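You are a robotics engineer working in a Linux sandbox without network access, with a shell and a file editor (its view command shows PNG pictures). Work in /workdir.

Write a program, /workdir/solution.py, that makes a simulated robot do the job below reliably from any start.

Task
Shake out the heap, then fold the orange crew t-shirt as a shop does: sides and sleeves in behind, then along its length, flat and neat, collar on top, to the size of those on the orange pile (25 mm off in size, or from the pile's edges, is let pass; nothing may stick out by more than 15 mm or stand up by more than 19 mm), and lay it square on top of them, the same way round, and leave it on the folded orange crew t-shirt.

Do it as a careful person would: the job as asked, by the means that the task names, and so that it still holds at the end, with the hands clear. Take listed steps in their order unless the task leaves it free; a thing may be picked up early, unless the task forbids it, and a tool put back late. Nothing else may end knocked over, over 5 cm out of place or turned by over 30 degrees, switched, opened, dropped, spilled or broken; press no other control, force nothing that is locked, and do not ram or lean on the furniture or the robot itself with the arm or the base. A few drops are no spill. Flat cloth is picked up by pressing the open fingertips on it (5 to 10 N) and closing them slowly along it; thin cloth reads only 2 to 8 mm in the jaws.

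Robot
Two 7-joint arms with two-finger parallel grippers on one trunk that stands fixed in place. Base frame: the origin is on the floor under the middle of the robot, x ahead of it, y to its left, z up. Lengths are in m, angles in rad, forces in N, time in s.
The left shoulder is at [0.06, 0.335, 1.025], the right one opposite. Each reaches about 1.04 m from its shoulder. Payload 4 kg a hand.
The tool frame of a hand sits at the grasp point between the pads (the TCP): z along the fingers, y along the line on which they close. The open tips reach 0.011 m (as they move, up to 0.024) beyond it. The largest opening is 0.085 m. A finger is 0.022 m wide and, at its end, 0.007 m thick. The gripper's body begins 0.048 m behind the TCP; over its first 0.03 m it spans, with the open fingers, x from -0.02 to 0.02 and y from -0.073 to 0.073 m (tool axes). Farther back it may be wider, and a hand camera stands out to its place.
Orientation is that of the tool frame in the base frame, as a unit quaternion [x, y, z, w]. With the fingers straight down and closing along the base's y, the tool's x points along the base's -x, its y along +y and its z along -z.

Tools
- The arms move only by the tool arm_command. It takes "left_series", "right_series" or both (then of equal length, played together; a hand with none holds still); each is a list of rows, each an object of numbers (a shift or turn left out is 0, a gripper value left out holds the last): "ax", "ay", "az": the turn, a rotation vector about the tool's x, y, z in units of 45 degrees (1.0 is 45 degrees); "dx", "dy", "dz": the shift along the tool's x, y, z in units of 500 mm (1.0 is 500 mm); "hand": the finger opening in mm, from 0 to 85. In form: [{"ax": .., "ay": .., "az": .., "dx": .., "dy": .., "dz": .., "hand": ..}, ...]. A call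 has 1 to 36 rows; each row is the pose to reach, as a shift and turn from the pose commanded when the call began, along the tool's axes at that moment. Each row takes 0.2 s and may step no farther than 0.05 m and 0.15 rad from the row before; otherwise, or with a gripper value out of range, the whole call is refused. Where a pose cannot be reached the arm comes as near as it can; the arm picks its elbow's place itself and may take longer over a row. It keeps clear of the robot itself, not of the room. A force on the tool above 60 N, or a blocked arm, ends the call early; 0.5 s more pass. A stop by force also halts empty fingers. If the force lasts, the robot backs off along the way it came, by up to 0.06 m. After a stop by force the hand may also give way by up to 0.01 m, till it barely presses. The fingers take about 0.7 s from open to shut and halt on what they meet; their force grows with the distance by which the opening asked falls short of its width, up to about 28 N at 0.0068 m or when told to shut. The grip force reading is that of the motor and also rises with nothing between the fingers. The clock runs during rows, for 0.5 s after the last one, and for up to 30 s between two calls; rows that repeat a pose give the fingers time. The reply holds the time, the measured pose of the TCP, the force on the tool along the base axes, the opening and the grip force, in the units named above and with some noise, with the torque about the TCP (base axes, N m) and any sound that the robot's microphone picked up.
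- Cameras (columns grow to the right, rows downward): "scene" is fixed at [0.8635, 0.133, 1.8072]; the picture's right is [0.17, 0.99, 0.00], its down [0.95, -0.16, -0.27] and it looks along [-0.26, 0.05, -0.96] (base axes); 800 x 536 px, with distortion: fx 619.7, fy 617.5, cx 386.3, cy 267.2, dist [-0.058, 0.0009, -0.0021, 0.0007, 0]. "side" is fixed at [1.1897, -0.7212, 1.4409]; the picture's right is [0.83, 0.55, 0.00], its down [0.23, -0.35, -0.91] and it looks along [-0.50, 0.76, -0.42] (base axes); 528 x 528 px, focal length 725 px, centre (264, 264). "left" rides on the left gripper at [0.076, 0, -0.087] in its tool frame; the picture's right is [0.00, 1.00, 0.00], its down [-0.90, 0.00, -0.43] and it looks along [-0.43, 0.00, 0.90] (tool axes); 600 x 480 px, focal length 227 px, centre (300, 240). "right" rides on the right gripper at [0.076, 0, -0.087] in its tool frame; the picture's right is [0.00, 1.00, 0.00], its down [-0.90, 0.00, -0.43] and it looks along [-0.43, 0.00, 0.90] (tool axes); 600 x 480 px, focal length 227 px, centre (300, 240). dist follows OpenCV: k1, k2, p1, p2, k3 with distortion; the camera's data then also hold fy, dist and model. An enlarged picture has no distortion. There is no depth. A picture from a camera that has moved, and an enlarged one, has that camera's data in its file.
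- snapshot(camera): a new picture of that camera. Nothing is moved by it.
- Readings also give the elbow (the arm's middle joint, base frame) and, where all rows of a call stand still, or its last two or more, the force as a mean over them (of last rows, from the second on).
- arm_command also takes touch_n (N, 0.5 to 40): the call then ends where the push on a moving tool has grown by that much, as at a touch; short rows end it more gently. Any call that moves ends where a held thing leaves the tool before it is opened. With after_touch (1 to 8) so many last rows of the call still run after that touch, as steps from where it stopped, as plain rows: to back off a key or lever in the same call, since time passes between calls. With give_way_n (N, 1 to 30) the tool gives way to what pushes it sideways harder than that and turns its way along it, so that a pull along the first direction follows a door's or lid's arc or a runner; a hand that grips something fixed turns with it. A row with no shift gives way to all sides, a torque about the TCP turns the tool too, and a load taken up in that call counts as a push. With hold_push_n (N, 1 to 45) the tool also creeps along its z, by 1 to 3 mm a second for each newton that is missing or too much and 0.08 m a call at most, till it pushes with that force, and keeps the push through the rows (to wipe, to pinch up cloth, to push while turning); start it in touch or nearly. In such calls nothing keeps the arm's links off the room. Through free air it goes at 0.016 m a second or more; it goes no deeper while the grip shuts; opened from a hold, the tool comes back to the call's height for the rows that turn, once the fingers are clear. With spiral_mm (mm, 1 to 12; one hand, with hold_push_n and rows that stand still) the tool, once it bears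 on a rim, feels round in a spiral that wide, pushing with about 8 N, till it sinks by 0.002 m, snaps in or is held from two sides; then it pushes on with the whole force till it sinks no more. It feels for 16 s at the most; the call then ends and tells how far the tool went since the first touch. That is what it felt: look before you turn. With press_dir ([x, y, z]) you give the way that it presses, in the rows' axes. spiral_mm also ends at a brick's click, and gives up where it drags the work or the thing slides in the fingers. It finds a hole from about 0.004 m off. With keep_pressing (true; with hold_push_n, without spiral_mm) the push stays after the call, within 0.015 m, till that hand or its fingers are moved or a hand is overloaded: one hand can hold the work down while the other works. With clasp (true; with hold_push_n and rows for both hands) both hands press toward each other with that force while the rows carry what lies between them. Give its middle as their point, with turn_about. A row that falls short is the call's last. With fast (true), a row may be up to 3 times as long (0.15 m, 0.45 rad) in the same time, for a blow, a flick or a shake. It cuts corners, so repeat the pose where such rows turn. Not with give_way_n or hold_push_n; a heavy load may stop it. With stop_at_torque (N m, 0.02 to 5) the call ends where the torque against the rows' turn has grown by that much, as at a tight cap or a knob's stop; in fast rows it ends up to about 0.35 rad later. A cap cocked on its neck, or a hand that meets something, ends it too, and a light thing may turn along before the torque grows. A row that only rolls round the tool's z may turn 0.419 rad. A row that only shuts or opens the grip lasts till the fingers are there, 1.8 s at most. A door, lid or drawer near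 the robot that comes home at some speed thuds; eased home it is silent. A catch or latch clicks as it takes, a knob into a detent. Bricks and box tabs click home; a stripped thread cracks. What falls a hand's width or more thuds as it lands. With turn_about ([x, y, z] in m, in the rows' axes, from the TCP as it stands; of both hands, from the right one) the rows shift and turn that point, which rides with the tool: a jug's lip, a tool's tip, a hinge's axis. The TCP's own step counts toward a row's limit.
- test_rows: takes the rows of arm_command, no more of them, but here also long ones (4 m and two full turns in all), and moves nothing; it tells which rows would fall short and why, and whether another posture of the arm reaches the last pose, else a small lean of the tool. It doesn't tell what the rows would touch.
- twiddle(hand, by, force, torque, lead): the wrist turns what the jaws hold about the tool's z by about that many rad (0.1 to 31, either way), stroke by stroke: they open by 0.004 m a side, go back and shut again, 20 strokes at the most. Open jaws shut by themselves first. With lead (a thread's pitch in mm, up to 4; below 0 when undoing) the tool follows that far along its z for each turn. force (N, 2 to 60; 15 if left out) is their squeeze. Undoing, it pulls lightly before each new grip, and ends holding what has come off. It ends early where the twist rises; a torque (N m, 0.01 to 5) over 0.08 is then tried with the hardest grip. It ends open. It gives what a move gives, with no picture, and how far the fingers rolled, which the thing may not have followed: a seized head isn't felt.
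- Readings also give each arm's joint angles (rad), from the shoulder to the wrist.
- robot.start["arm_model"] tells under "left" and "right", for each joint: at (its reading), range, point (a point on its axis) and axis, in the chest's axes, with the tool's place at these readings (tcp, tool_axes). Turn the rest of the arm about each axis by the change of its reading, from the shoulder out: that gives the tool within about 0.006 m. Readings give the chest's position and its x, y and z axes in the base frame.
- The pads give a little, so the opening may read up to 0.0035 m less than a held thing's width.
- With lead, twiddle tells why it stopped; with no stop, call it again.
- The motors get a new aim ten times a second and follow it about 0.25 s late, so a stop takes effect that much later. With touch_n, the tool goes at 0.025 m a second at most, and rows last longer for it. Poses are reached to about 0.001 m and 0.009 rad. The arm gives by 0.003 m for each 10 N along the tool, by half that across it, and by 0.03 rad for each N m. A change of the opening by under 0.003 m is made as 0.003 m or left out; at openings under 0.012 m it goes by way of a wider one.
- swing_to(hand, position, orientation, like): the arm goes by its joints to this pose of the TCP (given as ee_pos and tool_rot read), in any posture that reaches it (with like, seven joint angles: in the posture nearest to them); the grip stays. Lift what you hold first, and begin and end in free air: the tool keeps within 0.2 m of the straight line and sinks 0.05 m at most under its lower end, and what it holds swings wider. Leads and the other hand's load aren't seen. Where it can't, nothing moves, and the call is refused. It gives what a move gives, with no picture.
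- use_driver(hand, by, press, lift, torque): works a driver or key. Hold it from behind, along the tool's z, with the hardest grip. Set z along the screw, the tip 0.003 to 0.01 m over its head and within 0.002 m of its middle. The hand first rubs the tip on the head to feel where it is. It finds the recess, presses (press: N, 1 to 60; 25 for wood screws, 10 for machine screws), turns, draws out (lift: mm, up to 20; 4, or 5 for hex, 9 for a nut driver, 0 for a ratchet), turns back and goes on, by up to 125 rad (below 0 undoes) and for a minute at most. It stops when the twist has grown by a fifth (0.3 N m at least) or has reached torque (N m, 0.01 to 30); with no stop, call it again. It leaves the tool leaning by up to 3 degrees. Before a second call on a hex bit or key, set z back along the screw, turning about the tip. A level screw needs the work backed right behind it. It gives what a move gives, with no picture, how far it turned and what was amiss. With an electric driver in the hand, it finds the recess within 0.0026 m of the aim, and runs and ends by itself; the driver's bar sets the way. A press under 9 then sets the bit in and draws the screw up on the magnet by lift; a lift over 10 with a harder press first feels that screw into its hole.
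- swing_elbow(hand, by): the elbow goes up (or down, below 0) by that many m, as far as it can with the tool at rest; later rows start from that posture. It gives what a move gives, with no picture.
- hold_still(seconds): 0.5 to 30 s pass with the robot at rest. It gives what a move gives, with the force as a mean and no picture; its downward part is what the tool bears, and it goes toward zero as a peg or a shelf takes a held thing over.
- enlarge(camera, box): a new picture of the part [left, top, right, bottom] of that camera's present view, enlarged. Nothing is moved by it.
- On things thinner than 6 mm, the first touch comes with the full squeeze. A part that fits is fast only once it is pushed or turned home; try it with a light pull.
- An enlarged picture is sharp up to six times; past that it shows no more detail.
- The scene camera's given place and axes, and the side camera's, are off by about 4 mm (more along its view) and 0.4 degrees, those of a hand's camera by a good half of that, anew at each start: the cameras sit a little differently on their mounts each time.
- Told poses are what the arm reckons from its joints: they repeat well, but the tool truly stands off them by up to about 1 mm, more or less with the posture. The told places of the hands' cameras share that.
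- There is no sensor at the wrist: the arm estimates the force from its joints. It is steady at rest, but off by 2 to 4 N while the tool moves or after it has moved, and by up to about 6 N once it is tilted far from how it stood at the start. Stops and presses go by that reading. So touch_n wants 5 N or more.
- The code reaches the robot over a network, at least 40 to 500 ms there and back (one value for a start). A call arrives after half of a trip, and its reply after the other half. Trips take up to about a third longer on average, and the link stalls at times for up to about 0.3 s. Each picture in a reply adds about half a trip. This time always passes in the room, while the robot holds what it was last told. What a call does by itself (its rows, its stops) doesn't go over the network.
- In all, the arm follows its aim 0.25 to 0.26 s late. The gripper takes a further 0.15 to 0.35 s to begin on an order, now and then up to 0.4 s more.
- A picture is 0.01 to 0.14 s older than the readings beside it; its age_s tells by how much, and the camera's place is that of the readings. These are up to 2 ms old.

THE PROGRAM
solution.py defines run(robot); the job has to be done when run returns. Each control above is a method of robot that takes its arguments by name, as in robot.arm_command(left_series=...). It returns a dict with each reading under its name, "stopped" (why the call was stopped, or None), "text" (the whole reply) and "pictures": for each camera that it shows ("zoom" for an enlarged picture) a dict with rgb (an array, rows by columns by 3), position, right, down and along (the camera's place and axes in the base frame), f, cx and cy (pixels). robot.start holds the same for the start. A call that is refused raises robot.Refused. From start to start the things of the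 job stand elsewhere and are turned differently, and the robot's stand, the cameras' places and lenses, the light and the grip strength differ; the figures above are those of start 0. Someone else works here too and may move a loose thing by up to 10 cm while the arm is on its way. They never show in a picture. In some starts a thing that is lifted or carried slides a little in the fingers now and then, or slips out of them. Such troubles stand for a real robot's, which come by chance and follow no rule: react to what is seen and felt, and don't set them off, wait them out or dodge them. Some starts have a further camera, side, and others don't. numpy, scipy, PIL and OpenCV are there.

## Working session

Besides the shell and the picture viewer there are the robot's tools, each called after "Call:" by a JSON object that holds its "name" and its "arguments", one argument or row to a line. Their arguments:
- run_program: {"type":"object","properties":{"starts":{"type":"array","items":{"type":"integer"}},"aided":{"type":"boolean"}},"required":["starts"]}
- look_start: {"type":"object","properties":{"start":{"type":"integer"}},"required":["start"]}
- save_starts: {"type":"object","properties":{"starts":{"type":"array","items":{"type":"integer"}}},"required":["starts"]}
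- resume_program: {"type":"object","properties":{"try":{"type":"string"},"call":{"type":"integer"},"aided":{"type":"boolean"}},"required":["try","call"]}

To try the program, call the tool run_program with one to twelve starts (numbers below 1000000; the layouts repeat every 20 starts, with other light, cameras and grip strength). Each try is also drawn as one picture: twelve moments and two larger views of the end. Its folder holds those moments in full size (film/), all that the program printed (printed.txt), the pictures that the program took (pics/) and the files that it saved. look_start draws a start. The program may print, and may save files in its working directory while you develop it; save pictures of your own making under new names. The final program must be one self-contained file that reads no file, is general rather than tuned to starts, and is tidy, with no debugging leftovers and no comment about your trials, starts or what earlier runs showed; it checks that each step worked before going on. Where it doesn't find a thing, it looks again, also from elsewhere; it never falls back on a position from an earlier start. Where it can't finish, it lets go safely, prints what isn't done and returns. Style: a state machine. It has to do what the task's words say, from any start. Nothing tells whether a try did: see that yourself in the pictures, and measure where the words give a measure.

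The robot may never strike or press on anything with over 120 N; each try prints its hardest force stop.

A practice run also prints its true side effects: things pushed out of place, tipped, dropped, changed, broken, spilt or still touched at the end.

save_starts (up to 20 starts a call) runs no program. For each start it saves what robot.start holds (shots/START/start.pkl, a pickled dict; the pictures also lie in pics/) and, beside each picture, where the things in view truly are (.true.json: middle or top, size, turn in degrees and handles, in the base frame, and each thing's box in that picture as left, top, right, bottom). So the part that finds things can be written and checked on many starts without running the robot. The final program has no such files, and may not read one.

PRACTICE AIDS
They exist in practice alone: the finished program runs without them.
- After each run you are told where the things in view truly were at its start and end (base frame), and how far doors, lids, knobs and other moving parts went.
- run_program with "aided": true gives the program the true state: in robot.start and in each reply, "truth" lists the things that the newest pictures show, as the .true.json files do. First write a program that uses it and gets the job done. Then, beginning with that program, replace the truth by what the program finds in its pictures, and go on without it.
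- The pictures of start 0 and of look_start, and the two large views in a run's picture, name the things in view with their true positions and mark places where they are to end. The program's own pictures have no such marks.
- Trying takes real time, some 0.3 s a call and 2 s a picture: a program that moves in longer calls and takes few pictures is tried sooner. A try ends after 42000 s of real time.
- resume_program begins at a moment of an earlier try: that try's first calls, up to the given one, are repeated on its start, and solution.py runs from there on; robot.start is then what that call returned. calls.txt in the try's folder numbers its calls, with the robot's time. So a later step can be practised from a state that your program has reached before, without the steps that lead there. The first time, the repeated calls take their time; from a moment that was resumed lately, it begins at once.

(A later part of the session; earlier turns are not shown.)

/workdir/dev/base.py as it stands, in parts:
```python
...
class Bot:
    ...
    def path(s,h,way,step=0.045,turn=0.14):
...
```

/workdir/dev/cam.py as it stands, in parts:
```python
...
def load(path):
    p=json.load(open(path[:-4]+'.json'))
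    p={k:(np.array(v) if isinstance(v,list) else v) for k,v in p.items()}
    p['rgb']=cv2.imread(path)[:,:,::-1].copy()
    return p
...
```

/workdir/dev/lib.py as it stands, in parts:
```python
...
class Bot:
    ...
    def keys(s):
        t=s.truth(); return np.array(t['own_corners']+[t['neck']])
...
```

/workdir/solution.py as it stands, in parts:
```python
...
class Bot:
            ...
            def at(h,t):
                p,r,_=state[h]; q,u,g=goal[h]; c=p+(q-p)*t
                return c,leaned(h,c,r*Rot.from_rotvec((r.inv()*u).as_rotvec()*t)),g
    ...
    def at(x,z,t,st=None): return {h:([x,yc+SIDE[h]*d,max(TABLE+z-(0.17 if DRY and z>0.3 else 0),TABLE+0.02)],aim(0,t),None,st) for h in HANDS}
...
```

```bash
cd /workdir; cat dev/lib.py; cat dev/e4.py
```

```text
import numpy as np, cv2, json, time
from scipy.spatial.transform import Rotation as Rot
HANDS=('left','right')
OTHER={'left':'right','right':'left'}
SIDE={'left':1.0,'right':-1.0}
SHOULDER={h:np.array([0.06,0.335*SIDE[h],1.025]) for h in HANDS}
UPPER,FORE,WRIST,TIP=0.4208,0.3143,0.3095,0.024
TABLE=0.74
UP=np.array([0,0,1.0])
def unit(v):
    v=np.asarray(v,float); return v/np.linalg.norm(v)
def aim(yaw=0.0,tilt=0.0):
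    return Rot.from_euler('ZYX',[yaw,-tilt,np.pi])
def radial(h,p):
    return np.arctan2(p[1]-SHOULDER[h][1],p[0]-SHOULDER[h][0])
def in_reach(h,tip,z,arm=0.725):
    w=tip-(WRIST+TIP)*z-SHOULDER[h]; d=np.linalg.norm(w)
    if d>arm or d<0.27: return False
    u=w/d; up=unit(UP-u*u[2])
    a=np.arccos(np.clip((d*d+FORE**2-UPPER**2)/(2*d*FORE),-1,1))
    return (np.cos(a)*u-np.sin(a)*up)@z>np.cos(1.97)
def leaned(h,tip,r):
    z=r.apply(UP); arm=np.interp(tip[2],[0.82,1.1],[0.725,0.69])
    if in_reach(h,tip,z,arm): return r
    u=unit(tip-SHOULDER[h]); axis=unit(np.cross(z,u)+1e-9); lo,hi=0.0,np.arccos(min(z@u,1.0))
    side=np.cross(axis,z)
    for a in np.arange(0.1,hi,0.1):
        if in_reach(h,tip,z*np.cos(a)+side*np.sin(a),arm): hi=a; break
        lo=a
    for _ in range(7):
        a=(lo+hi)/2
        if in_reach(h,tip,z*np.cos(a)+side*np.sin(a),arm): hi=a
        else: lo=a
    return Rot.from_rotvec(axis*hi)*r
def pinch_aim(h,p,yaw=None,tilt=0.0):
    p=np.array(p,float); rad=radial(h,p)
    if yaw is None: yaw=rad
    for k in np.linspace(0,1,6):
        y=yaw+(rad-yaw)*k
        for t in np.arange(tilt,0.75+0.35*k,0.02):
            if in_reach(h,p,aim(y,t).apply(UP),0.718): return aim(y,t)
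    return aim(rad,1.1)
class Bot:
    def __init__(s,robot):
        s.robot=robot; s.last=robot.start; s.f=open('log.txt','a'); s.w0=time.time(); s.calls=0; s.tl=[]
    def log(s,*a):
        print(*[np.round(x,3).tolist() if isinstance(x,(np.ndarray,float)) else x for x in a],file=s.f,flush=True)
    def pos(s,h): return np.array(s.last[h+'_ee_pos'])
    def rot(s,h): return Rot.from_quat(s.last[h+'_tool_rot'])
    def tip(s,h): return s.pos(h)+TIP*s.rot(h).apply(UP)
    def gap(s,h): return s.last[h+'_finger_gap']
    def force(s,h): return np.array(s.last[h+'_ft_force'])
    def truth(s,name='orange crew t-shirt'):
        for t in s.last.get('truth') or []:
            if t['name']==name: s.__dict__['_t'+name]=t; break
        return s.__dict__.get('_t'+name)
    def keys(s):
        t=s.truth(); return np.array(t['own_corners']+[t['neck']])
    def rows(s,h,poses):
        p0,r0=s.pos(h),s.rot(h).inv(); out=[]
        for p,r,g in poses:
            d=r0.apply(p-TIP*r.apply(UP)-p0)/0.5; a=(r0*r).as_rotvec()/(np.pi/4)
            row=dict(zip(('dx','dy','dz','ax','ay','az'),map(float,(*d,*a))))
            if g is not None: row['hand']=float(g)
            out.append(row)
        return out
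    def play(s,paths,tag='',**kw):
        n=max(map(len,paths.values()))
        for i in range(0,n,36):
            a={h+'_series':s.rows(h,(p+[p[-1]]*(n-len(p)))[i:i+36]) for h,p in paths.items()}
            s.last=s.robot.arm_command(**a,**kw); s.calls+=1
            s.say('%s[%d]'%(tag,min(36,n-i)))
            if s.last['stopped']:
                if 'passed its limit' in s.last['stopped'] or 'blocked' in s.last['stopped']: raise RuntimeError('hard stop')
                break
            if 'hold_push_n' not in kw:
                for h,p in paths.items():
                    if np.linalg.norm(s.tip(h)-p[min(i+35,len(p)-1)][0])>0.025: raise RuntimeError('short '+h)
        return s.last
    def plan(s,ways,step=0.047,turn=0.14):
        n=max(map(len,ways.values())); fine={}
        state={h:(s.tip(h),s.rot(h),None) for h in ways}
        out={h:[] for h in ways}
        for i in range(n):
            goal={}; st=step
            for h,w in ways.items():
                p,r,g=state[h]
                x=tuple(w[i])+(None,)*4 if i<len(w) else (None,)*4
                goal[h]=(p if x[0] is None else np.array(x[0],float),r if x[1] is None else x[1],g if x[2] is None else x[2])
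                if x[3]: st=x[3]
            ts=np.linspace(0,1,25)
            def at(h,t):
                p,r,_=state[h]; q,u,g=goal[h]; c=p+(q-p)*t
                return c,leaned(h,c,r*Rot.from_rotvec((r.inv()*u).as_rotvec()*t)),g
            cost=np.zeros(24)
            for h in ways:
                ps=[at(h,t) for t in ts]
                tcp=np.array([p-TIP*r.apply(UP) for p,r,_ in ps])
                cost=np.maximum(cost,np.linalg.norm(np.diff(tcp,axis=0),axis=1)/st)
                cost=np.maximum(cost,[(a[1].inv()*b[1]).magnitude()/turn for a,b in zip(ps,ps[1:])])
            cum=np.r_[0,np.cumsum(cost+1e-6)]; m=max(1,int(np.ceil(cum[-1]-0.01)))
            for t in np.interp(np.arange(1,m+1)/m*cum[-1],cum,ts):
                for h in ways: out[h].append(at(h,t))
            state=goal
        return out
    def safe(s,paths,step,turn):
        prev={h:(s.tip(h),s.rot(h)) for h in paths}; out={h:[] for h in paths}
        for i in range(len(next(iter(paths.values())))):
            m=1
            for h in paths:
                (p,r),(q,u,_)=prev[h],paths[h][i]
                m=max(m,int(np.ceil(max(np.linalg.norm(q-TIP*u.apply(UP)-p+TIP*r.apply(UP))/step,(r.inv()*u).magnitude()/turn))))
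            for h in paths:
                (p,r),(q,u,g)=prev[h],paths[h][i]
                out[h]+=[(p+(q-p)*k/m,r*Rot.from_rotvec((r.inv()*u).as_rotvec()*k/m),g) for k in range(1,m+1)]
                prev[h]=(q,u)
        return out
    def go(s,tag,step=0.047,kw={},**ways):
        k=3 if step>0.05 or any(len(x)>3 and x[3] and x[3]>0.05 for w in ways.values() for x in w) else 1
        if k==3: kw=dict(kw,fast=True)
        return s.play(s.safe(s.plan(ways,step,0.135*(2.2 if k==3 else 1)),0.0495*k,0.148*k),tag,**kw)
    def snap(s,*cs):
        for c in cs:
            if c=='side' and 'side' not in s.robot.start['pictures']: continue
            r=s.robot.snapshot(camera=c); s.calls+=1; s.log('  snap',c,'call',s.calls)
        return r['pictures'].get(c)
    def zoom(s,c,box):
        r=s.robot.enlarge(camera=c,box=box); s.calls+=1; s.log('  zoom',c,'call',s.calls); return r['pictures']['zoom']
    def say(s,tag=''):
        l=s.last
        s.log('#%d'%s.calls,tag,'t',l['time'],'wall %d'%(time.time()-s.w0),*[x for h in HANDS for x in (h[0].upper(),s.tip(h),round(s.gap(h)*1000,1),l[h+'_grasp_force'],l[h+'_ft_force'])])
        for line in l['text'].split('\n'):
            if 'joints allow' not in line and (': ' not in line[:48] or 'reach' in line or 'stop' in line or 'sound' in line): s.log('     !',line[:230])
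        s.log('     J',np.round(l['left_joint angles'],1),np.round(l['right_joint angles'],1))
        if s.truth(): s.log('     K',s.keys(),s.truth()['lies_open'],s.truth()['top_z'])
    def pinch(s,tag,spots,width=45,push=7,style=0,z=None,step=0.1):
        """spots: hand -> (xy, rotation)"""
        z=TABLE if z is None else z
        low={h:np.array([p[0],p[1],z+0.011*np.hypot(*r.apply(UP)[:2])]) for h,(p,r) in spots.items()}
        s.go(tag+' over',step=step,**{h:[(np.r_[low[h][:2],max(s.tip(h)[2]-0.35,z+0.08)],spots[h][1],width),(low[h]+0.03*UP,),(low[h]+0.003*UP,None,None,0.016)] for h in spots})
        press=unit(np.mean([s.rot(h).inv().apply(-UP) for h in spots],0))
        if style==0: gs=[width]*2+list(np.arange(width-10,13,-10))+[0]
        elif style==1: gs=[width]*2+[0]
        else: gs=[width]*2+list(np.arange(width-10,13,-10))+[0]*3
        for k in range(3):
            wig=0.0007 if style==2 else 0
            s.play({h:[(s.tip(h)+wig*(i%2)*s.rot(h).apply([0,1,0]),s.rot(h),g) for i,g in enumerate(gs)] for h in spots},tag+' pinch',**({} if DRY else dict(hold_push_n=push,press_dir=press.tolist())))
            if not s.last['stopped']: break
            w=max(s.gap(h) for h in spots)*1000
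            gs=list(np.arange(w-10,13,-10))+[0]
DRY=False
LOOK={'left':[0.49,0.14,1.29],'right':[0.49,-0.2,1.29]}
def ready(b):
    for h in ('right','left'):
        r=aim(0,0.35); p=np.array(LOOK[h])-TIP*r.apply(UP)
        b.last=b.robot.swing_to(hand=h,position=p.tolist(),orientation=r.as_quat().tolist(),like=[-SIDE[h]*radial(h,p),0.1,0,1.0,0,1.65,0]); b.calls+=1; b.say('swing')
def look(b,hands=HANDS,first=None):
    b.go('look',step=0.13,**{h:(first[h] if first else [])+[(LOOK[h],aim(0,0.35),85)] for h in hands})
    b.snap(*hands)
def shake(b,hands,kind,n=2):
    if not kind: return
    paths={}
    for h in hands:
        p,r=b.tip(h),b.rot(h); paths[h]=[]
        for k in [0.5,1,0.5,0]*n+[0]:
            if kind=='v':
                q=Rot.from_rotvec([0,0.26*k,0]); paths[h].append((SHOULDER[h]+q.apply(p-SHOULDER[h]),q*r,None))
            else: paths[h].append((p+k*np.array([-0.16,0,-0.03]),r,None))
    b.play(b.safe(paths,0.149,0.44),'shake',fast=True)
VAR={ # first, shake, width, push, style, lay1, lay2, side, half
620:('corner','v',45,7,0,'slow','edge','S','hem'),554:('corner','h',35,7,2,'fling','edge','T','collar'),
544:('corner','',45,9,1,'slow','away','S','collar'),669:('corner','v',55,7,2,'fling','away','T','hem'),
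588:('corner','h',45,9,2,'fling','edge','S','collar'),540:('corner','',35,6,0,'slow','edge','T','hem'),
610:('top','v',45,7,2,'slow','fling','S','hem'),597:('top','h',45,7,1,'fling','edge','S','hem'),
595:('corner','v',35,9,1,'fling','fling','S','hem'),568:('corner','v',55,9,0,'slow','edge','S','collar'),
683:('corner','h',45,5,2,'slow','away','S','hem'),646:('top','',45,7,0,'fling','edge','T','collar')}
def jig(b,h,gs):
    return [(b.tip(h)+0.001*(i%2)*UP,None,g) for i,g in enumerate(gs)]
def regrasp(b,h):
    o=OTHER[h]; s=SIDE[h]; K=b.keys(); x,y,z=b.tip(h)
    if DRY: K[:4]=[x,y,z-0.6]
    i=int(np.argmin(K[:4,2])); b.log('lowest',i,'L',z-K[i,2])
    if K[i,2]<0.76: raise RuntimeError('not hanging')
    b.snap(o)
    g=K[i]+0.03*UP; r=aim(radial(o,g),1.2); z=r.apply(UP)
    b.go('pre',step=0.1,**{o:[(g-0.17*z,r,85)]}); b.snap(o,'side')
    if not DRY: g=b.keys()[i]+0.03*UP
    b.go('in',**{o:[(g+0.03*z,r),(g+0.031*z,None,0),(g+0.03*z,),(g+0.031*z,),(g+0.03*z,)]})
    return b.tip(h)[2]-K[i,2]
WATCH={'left':([0.62,0.42,1.05],aim(-1.5,1.35),85),'right':([0.62,-0.52,1.05],aim(1.5,1.35),85)}
HANG={'left':[0.55,-0.02,1.66],'right':[0.55,-0.08,1.66]}
def run(robot):
    b=Bot(robot); b.say('start')
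    v=VAR[round(robot.start['pictures']['scene']['f'])]; b.log(*v)
    try: body(b,*v)
    except Exception as e:
        import traceback; b.log(traceback.format_exc()); print('error',e)
        b.snap('scene','side','left','right')
def body(b,first,sh,width,push,style,lay1,lay2,side,half):
    ready(b); b.snap('left','right')
    t=b.truth(); c=np.array(t['centre'])
    b.go('park',step=0.13,left=[WATCH['left']],right=[([c[0],c[1],0.98],aim(0.4,0.1))])
    if first=='top':
        g=np.array([c[0],c[1],t['top_z']-0.06+0.15*DRY])
        b.go('heap',right=[(g,),(g+0.001*UP,None,0),(g,),(g+0.001*UP,),(g,)])
    else:
        i=int(np.argmax(np.linalg.norm((b.keys()[:4]-c)[:,:2],axis=1))); k=b.keys()[i]; p=k[:2]+0.012*unit((c-k)[:2])
        b.pinch('corner',{'right':(p,pinch_aim('right',[*p,TABLE]))},45,7,style)
    b.go('lift',step=0.12,right=[(b.tip('right')+0.08*UP,None,None,0.04),(np.array(HANG['right'])-(0.3*UP if first=='top' and not DRY else 0),aim(0.5,1.3))])
    shake(b,['right'],sh,1)
    L=regrasp(b,'right')
    if first=='top':
        b.go('swap',step=0.12,left=[([0.58,0.1,1.2],aim(-0.4,0.9)),(None,),(None,),([0.56,0.05,1.4],),(HANG['left'],aim(-0.5,1.3))],
             right=[([0.58,-0.2,1.25],aim(0.2,0.8)),([0.58,-0.2,1.251],None,85),([0.58,-0.2,1.25],),([0.5,-0.45,1.15],),WATCH['right']])
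        shake(b,['left'],sh,1)
        L=regrasp(b,'left')
    d=min(0.92*L,0.72)/2; yc=-0.13
    b.go('both',step=0.1,**{h:[([0.62,yc+SIDE[h]*d*0.6,0.5*(b.tip(h)[2]+1.3)],aim(0,1.0)),([0.66,yc+SIDE[h]*d,1.32],aim(0,0.9))] for h in HANDS})
    b.snap('scene','side')
    shake(b,HANDS,sh,1)
    lay(b,yc,d,0.48,lay1)
    t=b.truth(); K=b.keys()
    if DRY: K[:2]=[[0.45,0.2,0.92],[0.8,-0.05,0.92]]
    il=int(K[1,1]>K[0,1]); idx={'left':il,'right':1-il}
    if K[:2,2].min()<0.735 or np.linalg.norm(K[0]-K[1])<0.15: raise RuntimeError('hem corners not to be had')
    sp={}
    for h in HANDS:
        k=K[idx[h]]; p=k[:2]+0.012*unit((K[1-idx[h]]-k)[:2])+0.012*unit((np.array(t['centre'])-k)[:2]); sp[h]=(p,pinch_aim(h,[*p,TABLE],0.0))
    b.pinch('hem',sp,width,push,style); b.snap('left','right')
    d=np.clip(np.linalg.norm(b.tip('left')-b.tip('right'))/2-0.01,0.19,0.21); yc=-0.13
    b.go('hem up',step=0.12,**{h:[(b.tip(h)+0.08*UP,None,None,0.04),([0.62,yc+SIDE[h]*d,1.5],aim(0,1.1))] for h in HANDS})
    b.snap('scene')
    if not DRY and b.keys()[:2,2].min()<1.3: raise RuntimeError('hem not held')
    b.go('taut',step=0.005,kw=dict(touch_n=5),**{h:[([0.62,yc+SIDE[h]*(d+0.01 if DRY else 0.26),1.5],)] for h in HANDS})
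    d=np.linalg.norm(b.tip('left')-b.tip('right'))/2-0.008; b.log('half',d)
    b.go('ease',**{h:[([0.62,yc+SIDE[h]*d,1.5],)] for h in HANDS})
    shake(b,HANDS,sh or 'v')
    b.snap('scene','side')
    lay(b,yc,d,0.66,lay2)
    b.zoom('right',[150,20,450,290])
    K=b.keys()
    if DRY:
        K=np.array([[0.99,0.11,0],[0.99,-0.37,0],[0.49,-0.45,0],[0.49,0.19,0],[0.37,-0.13,0]])
        if lay2=='fling': K[:,0]=1.42-K[:,0]
    K=K[:,:2]; o=(K[0]+K[1])/2; u=unit(K[4]-o); v=np.array([-u[1],u[0]]); v=v*np.sign(v[1]); L=(K[4]-o)@u
    b.log('frame',o,u,'L',L,'keys',np.c_[(K-o)@u,(K-o)@v])
    uv=np.c_[(K-o)@u,(K-o)@v]
    hem={h:uv[:2][np.argmax(SIDE[h]*uv[:2,1])]+[0.02,-SIDE[h]*0.015] for h in HANDS}
    slv={h:uv[2:4][np.argmax(SIDE[h]*uv[2:4,1])]+[-0.025,-SIDE[h]*0.02] for h in HANDS}
    W=lambda q:o+q[0]*u+q[1]*v
    def fold(tag,jobs,z=None,land=0.012,high=0.7,yaw=0.0,width=width):
        jobs={h:j for h,j in jobs.items() if np.linalg.norm(j[0]-SHOULDER[h][:2])<1.01 and np.linalg.norm(j[1]-SHOULDER[h][:2])<1.02}
        if not jobs: return
        b.pinch(tag,{h:(j[0],pinch_aim(h,[*j[0],TABLE],yaw if np.isscalar(yaw) else yaw[h])) for h,j in jobs.items()},width,push,style,z)
        b.snap(*jobs)
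        ways={}
        for h,(p,q) in jobs.items():
            R=np.linalg.norm(q-p)/2
            ways[h]=[([*(p+(q-p)*(1-np.cos(a))/2),TABLE+land*a/np.pi+0.006+high*R*np.sin(a)],None,None,0.04) for a in np.linspace(0,np.pi,9)[1:]]
        b.go(tag+' arc',**ways); b.snap('scene','side',*jobs)
        b.go(tag+' off',**{h:jig(b,h,[35,35,35])+[(b.tip(h)+0.09*UP,)] for h in jobs}); b.snap('scene')
    mir=lambda q,h:(W(q),W([q[0],SIDE[h]*0.286-q[1]]))
    if side=='S':
        for h in HANDS: fold('side',{h:mir(hem[h],h),OTHER[h]:mir(slv[OTHER[h]],OTHER[h])})
    else:
        for h in HANDS:
            far,near=(hem,slv) if u[0]<0 else (slv,hem)
            b.go('clear',step=0.12,**{g:[([0.55,-0.13+SIDE[g]*0.25,0.95],aim(0,0.3))] for g in HANDS})
            fold('side',{h:mir(far[h],h),OTHER[h]:mir(near[h],h)})
    look(b); b.snap('scene','side'); b.zoom('right',[150,20,450,290])
    f=L-0.36
    if half=='hem': fold('half',{h:(W([0.02,SIDE[h]*0.115]),W([2*f-0.02,SIDE[h]*0.115])) for h in HANDS},TABLE+0.004,0.03)
    else:
        a=min(L-0.05,(o[0]-0.425)/max(-u[0],0.1))
        fold('half',{h:(W([a,SIDE[h]*0.115]),W([2*f-a,SIDE[h]*0.115])) for h in HANDS},TABLE+0.006,0.03)
    look(b); b.snap('scene','side'); b.zoom('right',[150,20,450,290])
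def lay(b,yc,d,L,kind):
    def at(x,z,t,st=None): return {h:([x,yc+SIDE[h]*d,max(TABLE+z-(0.17 if DRY and z>0.3 else 0),TABLE+0.02)],aim(0,t),None,st) for h in HANDS}
    if kind=='fling': seq=[at(0.45,L+0.08,1.0,0.07),at(0.85,L+0.02,1.2,0.145),at(0.82,0.3,0.9,0.145),at(0.62,0.1,0.5,0.1),at(0.43,0.025,0.3,0.06)]
    elif kind=='slow': seq=[at(0.92,L+0.05,1.2,0.08),at(0.92,L-0.03,1.2,0.05),at(0.43,0.025,0.3,0.06)]
    elif kind=='away': seq=[at(0.41,L+0.06,0.9,0.08),at(0.43,L-0.02,0.9,0.05),at(0.99,0.025,0.9,0.06)]
    else: seq=[at(0.34,L+0.06,0.8,0.08),at(0.36,0.35,0.1,0.1),at(0.5,0.12,0.1,0.07),at(0.9,0.06,0.6,0.06),at(0.99,0.025,0.9,0.04)]
    b.go('lay',**{h:[q[h] for q in seq] for h in HANDS})
    b.snap('scene','left')
    b.go('let go',**{h:jig(b,h,[45,45,45])+[(b.tip(h)+[-0.02,0,0.08],)] for h in HANDS})
    look(b); b.snap('scene','side')
```

```bash
cd /workdir; cat dev/mock0.py; cat dev/lg.sh; ls runs/005 runs/005/* | head -40; python3 -c "
import pickle,numpy as np
s=pickle.load(open('shots/0/start.pkl','rb'))
print(s.keys())
import pprint; pprint.pprint(s['arm_model'],width=170,compact=True)
"
```

```text
import pickle,sys,numpy as np,os
from scipy.spatial.transform import Rotation as Rot
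ns={}; exec(open('/workdir/solution.py').read(),ns)
class R:
    Refused=Exception
    def __init__(s,k):
        s.start=pickle.load(open(f'/workdir/shots/{k}/start.pkl','rb')); s.st=dict(s.start); s.t=0
        s.st['truth']=s.start['truth']=[dict(name='orange crew t-shirt',centre=[0.65,-0.1,0.76],top_z=0.87,lies_open=0.1,neck=[0.7,0,0.75],own_corners=[[0.5,0.1,0.75],[0.8,-0.25,0.745],[0.55,-0.1,0.9],[0.6,0,0.9]])]
    def arm_command(s,fast=False,**kw):
        for h in ('left','right'):
            if h+'_series' not in kw: continue
            rows=kw[h+'_series']; assert 1<=len(rows)<=36
            p0=np.array(s.st[h+'_ee_pos']); r0=Rot.from_quat(s.st[h+'_tool_rot']); p,r=p0,r0
            for x in rows:
                q=p0+r0.apply([x['dx']*.5,x['dy']*.5,x['dz']*.5]); u=r0*Rot.from_rotvec(np.array([x['ax'],x['ay'],x['az']])*np.pi/4)
                k=3 if fast else 1
                assert np.linalg.norm(q-p)<=0.05*k and (r.inv()*u).magnitude()<=0.15*k
                z=u.apply([0,0,1])
                if np.linalg.norm(q-0.3095*z-ns['SHOULDER'][h])>0.732: print('far',h,q.round(2))
                p,r=q,u
            s.st[h+'_ee_pos']=p.tolist(); s.st[h+'_tool_rot']=r.as_quat().tolist()
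            for x in rows:
                if 'hand' in x: s.st[h+'_finger_gap']=x['hand']/1000
        held=[np.array(s.st[h+'_ee_pos']) for h in ('left','right') if s.st[h+'_finger_gap']<0.005]
        if held:
            p=max(held,key=lambda p:p[2]); L=0.5 if s.t<18 else 0.85
            if p[2]-L>0.74: s.st['truth'][0]['own_corners']=[[p[0],p[1],p[2]-L]]+[[p[0],p[1],p[2]-0.2]]*3
        else: s.st['truth'][0]['own_corners']=[[0.5,0.1,0.75],[0.8,-0.25,0.745],[0.55,-0.1,0.9],[0.6,0,0.9]]
        s.t+=0.2*len(rows)+0.7; s.st['time']=round(s.t,1); s.st['text']='a: b'
        return dict(s.st)
    def swing_to(s,hand,position,orientation,like):
        s.st[hand+'_ee_pos']=position; s.st[hand+'_tool_rot']=orientation; s.st['text']='a: b'; return dict(s.st)
    def snapshot(s,camera): s.t+=0.25; return {'pictures':{camera:None}}
    def enlarge(s,camera,box): return {'pictures':{'zoom':None}}
os.chdir('/tmp')
for k in map(int,sys.argv[1:]):
    if os.path.exists('log.txt'): os.remove('log.txt')
    r=R(k); ns['run'](r); print(k,round(r.t))
#!/bin/bash
# compact log view
grep -v -e '  snap' -e '  zoom' "$1/log.txt" | sed -e 's/, /,/g' -e 's/\b0\./\./g' -e 's/hand out of reach,approached as far as the arm can//' -e 's/(1 is at the shoulder)//' -e 's/; the commanded pose.*//' | cut -c1-${2:-190}
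dict_keys(['stopped', 'text', 'time', 'left_ee_pos', 'left_tool_rot', 'left_ft_force', 'left_wrist_torque', 'left_finger_gap', 'left_grasp_force', 'left_joint angles', 'left_elbow', 'right_ee_pos', 'right_tool_rot', 'right_ft_force', 'right_wrist_torque', 'right_finger_gap', 'right_grasp_force', 'right_joint angles', 'right_elbow', 'chest position', 'chest axes', 'pictures', 'arm_model'])
{'left': {'at': [0.00628, 0.59708, 0.758, 1.24843, -0.40055, 1.44618, -2.42932],
          'axis': [[0.0, 0.0, -1.0], [0.0063, 1.0, 0.0], [0.5622, -0.0036, 0.827], [-0.5638, 0.7299, 0.3865], [0.7519, 0.6473, -0.1254], [-0.6524, 0.7578, -0.0003],
                   [-0.0006, -0.001, -1.0]],
          'point': [[0.06, 0.33, -0.1284], [0.06, 0.3354, 0.0], [0.1784, 0.341, 0.174], [0.3002, 0.3356, 0.3455], [0.4606, 0.4659, 0.3169], [0.5403, 0.5343, 0.3036],
                    [0.5403, 0.534, 0.1362]],
          'range': [[-3.05433, 3.05433], [-2.19911, 2.19911], [-3.05433, 3.05433], [0.03491, 2.53073], [-3.05433, 3.05433], [-2.04204, 2.04204], [-3.05433, 3.05433]],
          'slides': [False, False, False, False, False, False, False],
          'tcp': [0.5402, 0.5339, -0.0059],
          'tool_axes': [[-1.0, 0.0015, 0.0006], [0.0015, 1.0, -0.001], [-0.0006, -0.001, -1.0]]},
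 'right': {'at': [0.65642, 0.29671, -0.11798, 1.50308, 0.03543, 1.34233, 2.36492],
           'axis': [[0.0, 0.0, 1.0], [-0.6103, 0.7922, 0.0], [-0.2316, -0.1784, -0.9563], [-0.6952, 0.718, 0.0344], [-0.6946, -0.6833, 0.225], [-0.7013, 0.7129, -0.0002],
                    [-0.0012, -0.001, 1.0]],
           'point': [[0.06, -0.33, -0.1284], [0.0633, -0.3343, 0.0], [0.1159, -0.3018, 0.2012], [0.1602, -0.2597, 0.4026], [0.3005, -0.1127, 0.3559],
                     [0.374, -0.0402, 0.3321], [0.3741, -0.0399, 0.1646]],
           'range': [[-3.05433, 3.05433], [-2.19911, 2.19911], [-3.05433, 3.05433], [0.03491, 2.53073], [-3.05433, 3.05433], [-2.04204, 2.04204], [-3.05433, 3.05433]],
           'slides': [False, False, False, False, False, False, False],
           'tcp': [0.3743, -0.0397, 0.0226],
           'tool_axes': [[-1.0, -0.0005, -0.0012], [-0.0005, 1.0, 0.001], [0.0012, 0.001, -1.0]]}}ls: cannot access 'runs/005': No such file or directory
ls: cannot access 'runs/005/*': No such file or directory
```

```bash
cd /workdir; ls runs; for d in runs/005*; do echo $d; done; d=$(ls -d runs/005* | head -1); ls $d; head -c 1500 $d/calls.txt; echo; dev/lg.sh $d 170 | grep -v '^     K' | head -70
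```

```text
002_start0
003_start1
003_start2
003_start3
003_start4
003_start7
003_start8
004_start0
004_start1
004_start11
004_start12
004_start13
004_start15
004_start2
004_start4
004_start6
004_start7
004_start8
004_start9
005_start0
005_start1
005_start4
005_start8
runs/005_start0
runs/005_start1
runs/005_start4
runs/005_start8
calls.txt
film
film.png
log.txt
pics
printed.txt
solution.py
1 8.5 s swing_to
2 15.2 s swing_to
3 15.4 s snapshot
4 15.8 s snapshot
5 20.8 s arm_command
6 22.6 s arm_command
7 26.3 s arm_command
8 29.6 s arm_command
9 32.1 s arm_command
10 32.4 s snapshot
11 35.4 s arm_command
12 35.6 s snapshot
13 36.0 s snapshot
14 40.0 s arm_command
15 44.4 s arm_command
16 44.6 s snapshot
17 45.0 s snapshot
18 47.6 s arm_command
19 51.6 s arm_command
20 51.9 s snapshot
21 52.2 s snapshot
22 54.7 s arm_command
23 57.7 s arm_command
24 58.0 s snapshot
25 58.3 s snapshot
26 58.7 s snapshot
27 59.1 s snapshot
28 61.4 s arm_command
29 61.6 s snapshot
30 62.0 s snapshot
31 62.4 s snapshot
32 62.9 s snapshot

#0 start t .0 wall 0 L [.54,.534,.995] 85.3 .2 [.0,.0,.0] R [.374,-.04,1.024] 85.3 .0 [.0,.0,.0]
     J [.0,.6,.8,1.2,-.4,1.4,-2.4] [.7,.3,-.1,1.5,.0,1.3,2.4]
corner v 45 7 0 slow edge S hem
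#1 swing t 8.5 wall 20 L [.54,.534,.995] 85.3 .1 [-.8,.5,-.1] R [.49,-.2,1.29] 85.3 .1 [-.1,1.9,.0]
     J [.0,.6,.8,1.2,-.4,1.4,-2.4] [.5,.2,.2,.8,.1,1.8,-.3]
#2 swing t 15.2 wall 34 L [.49,.14,1.29] 85.3 .0 [-1.0,1.4,-1.7] R [.49,-.2,1.29] 85.3 .0 [-1.8,.9,1.1]
     J [.6,.2,.2,.7,.1,1.8,-.4] [.5,.2,.2,.8,.1,1.8,-.3]
#5 park[6] t 20.8 wall 47 L [.62,.419,1.05] 85.3 .1 [-3.3,3.5,.2] R [.646,.026,.982] 85.3 .2 [-.3,1.2,.1]
     J [-.7,1.1,-.1,.9,-1.1,1.9,2.1] [.6,.9,.1,.6,-.0,1.5,-.1]
#6 corner over[5] t 22.6 wall 54 L [.62,.42,1.05] 85.3 .0 [-3.4,3.9,.0] R [.566,-.073,.912] 45.1 .1 [.3,.8,.5]
     J [-.7,1.1,-.1,.9,-1.1,1.9,2.1] [.5,.7,.0,1.2,-.0,1.2,.0]
#7 corner pinch[6] t 26.3 wall 62 L [.62,.419,1.05] 85.3 .0 [-3.6,3.8,-.1] R [.566,-.072,.912] .0 21.5 [-.7,-.2,.9]
     J [-.7,1.1,-.1,.9,-1.1,1.9,2.1] [.5,.7,.0,1.2,-.0,1.2,.0]
#8 lift[8] t 29.6 wall 75 L [.62,.419,1.05] 85.3 .0 [-3.8,4.2,-.3] R [.552,-.078,1.659] .0 21.4 [.2,4.3,.3]
     J [-.7,1.1,-.1,.9,-1.1,1.9,2.1] [.4,.0,-.0,.7,-.1,.9,.0]
#9 shake[5] t 32.1 wall 85 L [.62,.419,1.05] 85.3 .2 [-3.7,3.9,.6] R [.551,-.078,1.66] .0 21.8 [1.2,4.3,-.2]
     J [-.7,1.1,-.1,.9,-1.1,1.9,2.1] [.4,.0,-.0,.7,-.1,.9,.0]
lowest 0 L .6
#11 pre[5] t 35.4 wall 99 L [.428,.026,1.151] 85.3 .1 [-4.0,2.8,-1.4] R [.551,-.078,1.66] .0 20.9 [-.1,3.2,-.5]
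     J [-.4,-.4,-.7,2.3,-1.9,.5,1.9] [.4,.0,-.0,.7,-.1,.9,.0]
#14 in[9] t 40.0 wall 119 L [.573,-.098,1.081] .0 22.8 [-3.9,3.1,-1.0] R [.551,-.078,1.66] .0 20.9 [-.5,4.1,-.7]
     J [-1.7,-.6,-1.9,2.0,-2.3,.7,2.0] [.4,.0,-.0,.7,-.1,.9,.0]
#15 both[5] t 44.4 wall 134 L [.66,.146,1.32] .0 22.7 [-2.5,2.3,-.8] R [.66,-.405,1.321] .0 21.1 [-1.0,2.5,-.6]
     J [-2.4,-.2,-2.6,1.1,-3.0,-1.0,2.8] [-.0,.1,.2,1.2,-.3,1.0,.3]
#18 shake[5] t 47.6 wall 147 L [.66,.146,1.32] .0 22.5 [-1.3,3.7,-.3] R [.661,-.406,1.32] .0 21.5 [.2,2.6,.3]
     J [-2.5,-.2,-2.8,1.1,-2.9,-1.0,2.7] [.0,.1,.3,1.2,-.3,1.0,.3]
#19 lay[15] t 51.6 wall 165 L [.429,.145,.935] .0 22.7 [-1.1,.4,-.2] R [.43,-.407,.934] .0 21.0 [-1.8,1.4,1.6]
     J [-2.4,-.2,-2.9,2.0,-3.0,-.7,2.5] [-.1,.1,.2,2.2,-.2,.6,.4]
#22 let go[5] t 54.7 wall 181 L [.409,.145,1.015] 45.1 .0 [.0,1.8,-2.3] R [.41,-.407,1.015] 45.1 .1 [-1.8,2.7,.9]
     J [-2.2,-.1,-2.7,1.9,-3.0,-1.0,2.5] [-.0,-.1,.2,2.0,-.1,.9,.3]
#23 look[3] t 57.7 wall 191 L [.491,.139,1.289] 85.3 .1 [.3,1.4,.0] R [.488,-.2,1.29] 85.3 .0 [-1.4,3.4,-.3]
     J [-2.5,-.3,-2.9,.7,-3.1,-1.8,2.8] [.3,.2,-.1,.8,.2,1.8,-.4]
#28 hem over[8] t 61.4 wall 213 L [.479,.161,1.158] 45.1 .1 [-.8,1.3,-.3] R [.663,-.101,1.112] 45.1 .0 [.0,2.0,.0]
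     ! left : row 3 (row 3: joint 3,5 at its end ; short by .048 m and .07 rad)
     J [-2.7,-.2,-3.1,1.2,-3.1,-1.5,2.8] [.4,.6,-.1,.8,.2,1.5,-.4]
Traceback (most recent call last):
  File "solution.py",line 195,in run
    try: body(b,*v)
         ~~~~^^^^^^
  File "solution.py",line 229,in body
    b.pinch('hem',sp,width,push,style); b.snap('left','right')
    ~~~~~~~^^^^^^^^^^^^^^^^^^^^^^^^^^^
  File "solution.py",line 140,in pinch
    s.go(tag+' over',step=step,**{h:[(np.r_[low[h][:2],max(s.tip(h)[2]-.35,z+.08)],spots[h][1],width),(low[h]+.03*UP,),(low[h]+.003*UP,None,None,.016)] for h in spots})
    ~~~~^^^^^^^^^^^^^^^^^^^^^^^^^^^^^^^^^^^^^^^^^^^^^^^^^^^^^^^^^^^^^^^^^^^^^^^^^^^^^^^^^^^^^^^^^^^^^^^^^^^^^^^^^^^^^^^^^^^^^^^^^^^^^^^^^^^^^^^^^^^^^^^^^^^^^^^^^^^^^^^^^^
  File "solution.py",line 121,in go
    return s.play(s.safe(s.plan(ways,step,.135*(2.2 if k==3 else 1)),.0495*k,.148*k),tag,**kw)
           ~~~~~~^^^^^^^^^^^^^^^^^^^^^^^^^^^^^^^^^^^^^^^^^^^^^^^^^^^^^^^^^^^^^^^^^^^^^^^^^^^^^^^^
  File "solution.py",line 78,in play
    if np.linalg.norm(s.tip(h)-p[min(i+35,len(p)-1)][0])>.025: raise RuntimeError('short '+h)
                                                                ^^^^^^^^^^^^^^^^^^^^^^^^^^^^^^
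RuntimeError: short left
```

```bash
cd /workdir; cat > dev/kin.py <<'EOF'
import numpy as np
from scipy.spatial.transform import Rotation as Rot
def rodr(a,t):
    K=np.array([[0,-a[2],a[1]],[a[2],0,-a[0]],[-a[1],a[0],0]])
    return np.eye(3)+np.sin(t)*K+(1-np.cos(t))*K@K
class Arm:
    def __init__(s,m,chest=(0,0,1.025)):
        s.at=np.array(m['at']); s.ax=np.array(m['axis']); s.ax/=np.linalg.norm(s.ax,axis=1)[:,None]; s.pt=np.array(m['point'])+chest
        s.rng=np.array(m['range']); s.tcp=np.array(m['tcp'])+chest; s.R=Rot.from_matrix(np.array(m['tool_axes']).T).as_matrix(); s.q=s.at.copy()
    def fk(s,q):
        R=np.eye(3); t=np.zeros(3); A=[];P=[]
        for i in range(7):
            A.append(R@s.ax[i]); P.append(R@s.pt[i]+t)
            Q=rodr(s.ax[i],q[i]-s.at[i]); t=R@(s.pt[i]-Q@s.pt[i])+t; R=R@Q
        p=R@s.tcp+t; A=np.array(A); P=np.array(P)
        return p,R@s.R,np.vstack([np.cross(A,p-P).T,A.T]),P
    def ik(s,p,R,q=None,n=25,W=np.ones(7)):
        q=(s.q if q is None else q).copy()
        for _ in range(n):
            c,C,J,_=s.fk(q); e=np.r_[p-c,Rot.from_matrix(R@C.T).as_rotvec()]
            if np.abs(e).max()<2e-4: break
            w=W.copy()
            for _ in range(3):
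                Jw=J*w; dq=w*(Jw.T@np.linalg.solve(Jw@Jw.T+1e-4*np.eye(6),e))
                hit=((q>=s.rng[:,1]-1e-6)&(dq>0))|((q<=s.rng[:,0]+1e-6)&(dq<0))
                if not hit.any(): break
                w[hit]=0
            dq*=min(1,0.2/max(np.abs(dq).max(),1e-9)); q=np.clip(q+dq,s.rng[:,0],s.rng[:,1])
        c,C,J,_=s.fk(q)
        return q,np.linalg.norm(p-c),Rot.from_matrix(R@C.T).magnitude()
EOF
cat > dev/mock0.py <<'EOF'
import pickle,sys,numpy as np,os
sys.path.insert(0,'/workdir/dev'); from kin import *
ns={}; exec(open('/workdir/solution.py').read(),ns)
class R:
    Refused=Exception
    def __init__(s,k):
        s.start=pickle.load(open(f'/workdir/shots/{k}/start.pkl','rb')); s.st=dict(s.start); s.t=0
        s.arm={h:Arm(s.start['arm_model'][h]) for h in ('left','right')}
        s.st['truth']=s.start['truth']=[dict(name='orange crew t-shirt',centre=[0.65,0,0.76],top_z=0.87,lies_open=0.1,neck=[0.7,0,0.75],own_corners=[[0.6,0.03,0.75],[0.68,-0.02,0.745],[0.56,-0.08,0.9],[0.6,0,0.9]])]
    def upd(s,h):
        a=s.arm[h]; p,Rm,_,P=a.fk(a.q); s.st[h+'_ee_pos']=p.tolist(); s.st[h+'_tool_rot']=Rot.from_matrix(Rm).as_quat().tolist(); s.st[h+'_joint angles']=a.q.tolist(); s.st[h+'_elbow']=P[3].tolist()
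    def arm_command(s,fast=False,**kw):
        text='a: b'; dur=None
        for h in ('left','right'):
            if h+'_series' not in kw: continue
            rows=kw[h+'_series']; assert 1<=len(rows)<=36; a=s.arm[h]
            if dur is None: dur=np.full(len(rows),0.2)
            p0=np.array(s.st[h+'_ee_pos']); r0=Rot.from_quat(s.st[h+'_tool_rot']); p,r=p0,r0
            for i,x in enumerate(rows):
                q=p0+r0.apply([x['dx']*.5,x['dy']*.5,x['dz']*.5]); u=r0*Rot.from_rotvec(np.array([x['ax'],x['ay'],x['az']])*np.pi/4)
                k=3 if fast else 1
                assert np.linalg.norm(q-p)<=0.05*k and (r.inv()*u).magnitude()<=0.15*k
                q0=a.q.copy()
                for f in (0.5,1): a.q,ep,er=a.ik(p+(q-p)*f,(r*Rot.from_rotvec((r.inv()*u).as_rotvec()*f)).as_matrix())
                dur[i]=max(dur[i],np.abs(a.q-q0).max()/1.1)
                if ep>0.005 or er>0.03: text+='\n%s out of reach row %d %.3f %.2f'%(h,i,ep,er)
                p,r=q,u
            s.upd(h)
            for x in rows:
                if 'hand' in x: s.st[h+'_finger_gap']=x['hand']/1000
        s.t+=dur.sum()+0.7; s.st['time']=round(s.t,1); s.st['text']=text
        return dict(s.st)
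    def swing_to(s,hand,position,orientation,like):
        a=s.arm[hand]; a.q,_,_=a.ik(np.array(position),Rot.from_quat(orientation).as_matrix(),np.array(like,float),80); s.upd(hand); s.t+=7.5; s.st['time']=round(s.t,1); s.st['text']='a: b'; return dict(s.st)
    def snapshot(s,camera): s.t+=0.25; return {'pictures':{camera:None}}
    def enlarge(s,camera,box): return {'pictures':{'zoom':None}}
os.makedirs('/tmp/m',exist_ok=True); os.chdir('/tmp/m')
for k in map(int,sys.argv[1:]):
    if os.path.exists('log.txt'): os.remove('log.txt')
    r=R(k); ns['run'](r); print(k,round(r.t),'s; shortfalls',open('log.txt').read().count('out of reach'))
EOF
python3 dev/mock0.py 0; dev/lg.sh /tmp/m 170 | grep -v '^     K' | awk '/^#/{printf "%s %s %s %s %s ",$1,$2,$3,$4,$5; next} {print}' | head -24
```

```text
0 114 s; shortfalls 1
#0 start t .0 wall      J [.0,.6,.8,1.2,-.4,1.4,-2.4] [.7,.3,-.1,1.5,.0,1.3,2.4]
corner v 45 7 0 slow edge S hem
#1 swing t 7.5 wall      J [.0,.6,.8,1.2,-.4,1.4,-2.4] [.4,.2,.0,.8,.1,1.8,-.3]
#2 swing t 15.0 wall      J [.5,.3,.0,.7,.2,1.8,-.5] [.4,.2,.0,.8,.1,1.8,-.3]
#5 park[6] t 19.0 wall      J [-.6,1.1,.2,.9,-1.3,2.0,2.1] [.5,.9,-.1,.6,.1,1.5,-.1]
#6 corner over[5] t 20.7      J [-.6,1.1,.2,.9,-1.3,2.0,2.1] [.4,.7,-.1,1.2,.1,1.3,-.0]
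#7 corner pinch[6] t 22.6      J [-.6,1.1,.2,.9,-1.3,2.0,2.1] [.4,.7,-.1,1.2,.1,1.3,-.0]
#8 lift[8] t 24.9 wall      J [-.6,1.1,.2,.9,-1.3,2.0,2.1] [.3,.0,-.1,.7,-.1,.9,.1]
#9 shake[5] t 26.6 wall      J [-.6,1.1,.2,.9,-1.3,2.0,2.1] [.3,.0,-.1,.7,-.1,.9,.1]
lowest 0 L .6
#11 pre[5] t 29.6 wall      J [.1,-.3,-.4,2.3,-2.2,.3,2.2] [.3,.0,-.1,.7,-.1,.9,.1]
#14 in[9] t 33.4 wall      ! left out of reach row 1 .011 .01
     J [.9,.3,.3,2.0,-2.9,.4,2.9] [.3,.0,-.1,.7,-.1,.9,.1]
#15 both[5] t 36.0 wall      J [1.1,.2,.9,1.1,-3.1,-1.0,2.8] [-.1,.1,.1,1.2,-.2,1.0,.3]
#18 shake[5] t 38.4 wall      J [.7,.2,.3,1.1,-2.8,-1.0,2.7] [-.1,.1,.1,1.2,-.2,1.0,.3]
#19 lay[15] t 42.1 wall      J [.9,.2,.3,2.0,-3.0,-.7,2.5] [-.2,.1,.1,2.1,-.2,.6,.4]
#22 let go[5] t 44.3      J [.9,.0,.3,1.9,-2.9,-1.0,2.4] [-.2,-.1,.1,2.0,-.1,.9,.3]
#23 look[3] t 46.1 wall      J [.7,.2,.3,.8,-3.0,-1.8,2.7] [.2,.2,-.3,.8,.2,1.8,-.4]
#28 hem over[8] t 49.4      J [.2,.4,-.2,1.7,-3.0,-1.0,2.7] [.4,1.1,-.2,.5,.4,1.3,-.5]
#29 hem pinch[6] t 51.3      J [.2,.4,-.2,1.7,-3.0,-1.0,2.7] [.4,1.1,-.2,.5,.4,1.3,-.5]
#32 hem up[8] t 54.1      J [.6,.2,-.3,.7,-2.3,-1.2,2.4] [-.1,.1,-.2,.8,.1,1.2,-.0]
#34 taut[2] t 55.5 wall      J [.6,.2,-.3,.8,-2.3,-1.2,2.5] [-.2,.1,-.2,.8,.0,1.2,-.0]
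half .192
#35 ease[1] t 56.4 wall      J [.6,.2,-.3,.7,-2.3,-1.2,2.4] [-.1,.1,-.2,.8,.1,1.2,-.0]
```

```bash
cd /workdir; python3 - <<'EOF'
import json,glob,numpy as np
for k in range(20):
    f=sorted(glob.glob(f'shots/{k}/pics/*scene*.true.json'))[0]; t=json.load(open(f))
    if k==0: print(json.dumps(t)[:1800])
    T=t if isinstance(t,list) else t.get('things',t)
    for x in T:
        if x['name']=='folded orange crew t-shirt':
            c=np.array(x['centre'][:2]); a=np.radians(x['yaw_deg']+90) if 'yaw_deg' in x else None
            if a is None: print(x); break
            u=np.array([np.cos(a),np.sin(a)]); v=np.array([-u[1],u[0]])
            S=np.array([0.06,-0.335,1.025])
            print(k,c,round(np.degrees(a)), 'far',round(np.linalg.norm(np.r_[c+0.14*u-0.125*v,0.83]-S),3),'hem',round(np.linalg.norm(np.r_[c+0.08*u-0.125*v,1.38]-S),3))
EOF
```

```text
{"time_s": 0.0, "things": [{"name": "orange pile", "top": [0.72, 0.431, 0.785], "size": [0.3, 0.37], "yaw": -76.0}, {"name": "orange crew t-shirt", "centre": [0.644, 0.025, 0.781], "corners": [[0.747, -0.046, 0.749], [0.709, 0.11, 0.798], [0.544, 0.089, 0.748], [0.568, -0.105, 0.749]], "top_z": 0.871, "own_corners": [[0.549, 0.012, 0.749], [0.652, 0.047, 0.741], [0.558, -0.082, 0.748], [0.569, 0.089, 0.741]], "lies_open": 0.12, "neck": [0.75, -0.01, 0.744], "box": [220, 257, 360, 385]}, {"name": "folded orange crew t-shirt", "centre": [0.718, 0.436, 0.778], "size": [0.286, 0.372, 0.02], "yaw": -75.0, "tilt": 0, "foot_top_z": [0.769, 0.788], "box": [429, 199, 660, 435]}, {"name": "folded orange crew t-shirt", "centre": [0.723, 0.432, 0.758], "size": [0.286, 0.372, 0.02], "yaw": -78.0, "tilt": 0, "foot_top_z": [0.745, 0.771], "box": [427, 223, 626, 434]}, {"name": "shirt board", "centre": [0.72, 0.431, 0.744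], "size": [0.31, 0.38, 0.009], "yaw": -76.0, "tilt": 0, "foot_top_z": [0.74, 0.749], "box": [413, 194, 672, 462]}]}
{'name': 'folded orange crew t-shirt', 'centre': [0.718, 0.436, 0.778], 'size': [0.286, 0.372, 0.02], 'yaw': -75.0, 'tilt': 0, 'foot_top_z': [0.769, 0.788], 'box': [429, 199, 660, 435]}
{'name': 'folded orange crew t-shirt', 'centre': [0.661, 0.393, 0.778], 'size': [0.286, 0.372, 0.02], 'yaw': -89.0, 'tilt': 0, 'foot_top_z': [0.769, 0.788], 'box': [251, 308, 472, 500]}
{'name': 'folded orange crew t-shirt', 'centre': [0.707, 0.403, 0.778], 'size': [0.286, 0.372, 0.02], 'yaw': -80.0, 'tilt': 0, 'foot_top_z': [0.769, 0.788], 'box': [392, 251, 547, 445]}
{'name': 'folded orange crew t-shirt', 'centre': [0.663, 0.458, 0.778], 'size': [0.286, 0.372, 0.02], 'yaw': -86.0, 'tilt': 0, 'foot_top_z': [0.769, 0.788], 'box': [411, 104, 687, 359]}
{'name': 'folded orange crew t-shirt', 'centre': [0.712, 0.456, 0.778], 'size': [0.286, 0.372, 0.02], 'yaw': -85.0, 'tilt': 0, 'foot_top_z': [0.769, 0.788], 'box': [446, 229, 640, 460]}
{'name': 'folded orange crew t-shirt', 'centre': [0.716, 0.402, 0.778], 'size': [0.286, 0.372, 0.02], 'yaw': -84.0, 'tilt': 0, 'foot_top_z': [0.769, 0.788], 'box': [399, 166, 608, 362]}
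{'name': 'folded orange crew t-shirt', 'centre': [0.649, 0.449, 0.778], 'size': [0.286, 0.372, 0.02], 'yaw': -82.0, 'tilt': 0, 'foot_top_z': [0.769, 0.788], 'box': [349, 298, 550, 532]}
{'name': 'folded orange crew t-shirt', 'centre': [0.707, 0.428, 0.778], 'size': [0.286, 0.372, 0.02], 'yaw': -82.0, 'tilt': 0, 'foot_top_z': [0.769, 0.788], 'box': [405, 248, 554, 438]}
{'name': 'folded orange crew t-shirt', 'centre': [0.671, 0.432, 0.778], 'size': [0.286, 0.372, 0.02], 'yaw': -74.0, 'tilt': 0, 'foot_top_z': [0.769, 0.788], 'box': [425, 221, 634, 443]}
{'name': 'folded orange crew t-shirt', 'centre': [0.71, 0.458, 0.778], 'size': [0.286, 0.372, 0.02], 'yaw': -105.0, 'tilt': 0, 'foot_top_z': [0.769, 0.788], 'box': [277, 342, 522, 552]}
{'name': 'folded orange crew t-shirt', 'centre': [0.638, 0.462, 0.778], 'size': [0.286, 0.372, 0.02], 'yaw': -89.0, 'tilt': 0, 'foot_top_z': [0.769, 0.788], 'box': [443, 189, 697, 445]}
{'name': 'folded orange crew t-shirt', 'centre': [0.656, 0.43, 0.778], 'size': [0.286, 0.372, 0.02], 'yaw': -74.0, 'tilt': 0, 'foot_top_z': [0.769, 0.788], 'box': [399, 159, 631, 392]}
{'name': 'folded orange crew t-shirt', 'centre': [0.711, 0.413, 0.778], 'size': [0.286, 0.372, 0.02], 'yaw': -94.0, 'tilt': 0, 'foot_top_z': [0.769, 0.788], 'box': [392, 248, 567, 461]}
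{'name': 'folded orange crew t-shirt', 'centre': [0.695, 0.412, 0.778], 'size': [0.286, 0.372, 0.02], 'yaw': -78.0, 'tilt': 0, 'foot_top_z': [0.769, 0.788], 'box': [417, 134, 688, 406]}
{'name': 'folded orange crew t-shirt', 'centre': [0.716, 0.425, 0.778], 'size': [0.286, 0.372, 0.02], 'yaw': -101.0, 'tilt': 0, 'foot_top_z': [0.769, 0.788], 'box': [273, 336, 498, 534]}
{'name': 'folded orange crew t-shirt', 'centre': [0.673, 0.446, 0.778], 'size': [0.286, 0.372, 0.02], 'yaw': -110.0, 'tilt': 0, 'foot_top_z': [0.769, 0.788], 'box': [471, 195, 648, 405]}
{'name': 'folded orange crew t-shirt', 'centre': [0.706, 0.417, 0.778], 'size': [0.286, 0.372, 0.02], 'yaw': -76.0, 'tilt': 0, 'foot_top_z': [0.769, 0.788], 'box': [189, 114, 376, 329]}
{'name': 'folded orange crew t-shirt', 'centre': [0.647, 0.429, 0.778], 'size': [0.286, 0.372, 0.02], 'yaw': -82.0, 'tilt': 0, 'foot_top_z': [0.769, 0.788], 'box': [445, 235, 638, 468]}
{'name': 'folded orange crew t-shirt', 'centre': [0.636, 0.406, 0.778], 'size': [0.286, 0.372, 0.02], 'yaw': -77.0, 'tilt': 0, 'foot_top_z': [0.769, 0.788], 'box': [397, 231, 603, 470]}
{'name': 'folded orange crew t-shirt', 'centre': [0.642, 0.449, 0.778], 'size': [0.286, 0.372, 0.02], 'yaw': -88.0, 'tilt': 0, 'foot_top_z': [0.769, 0.788], 'box': [431, 202, 673, 453]}
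```

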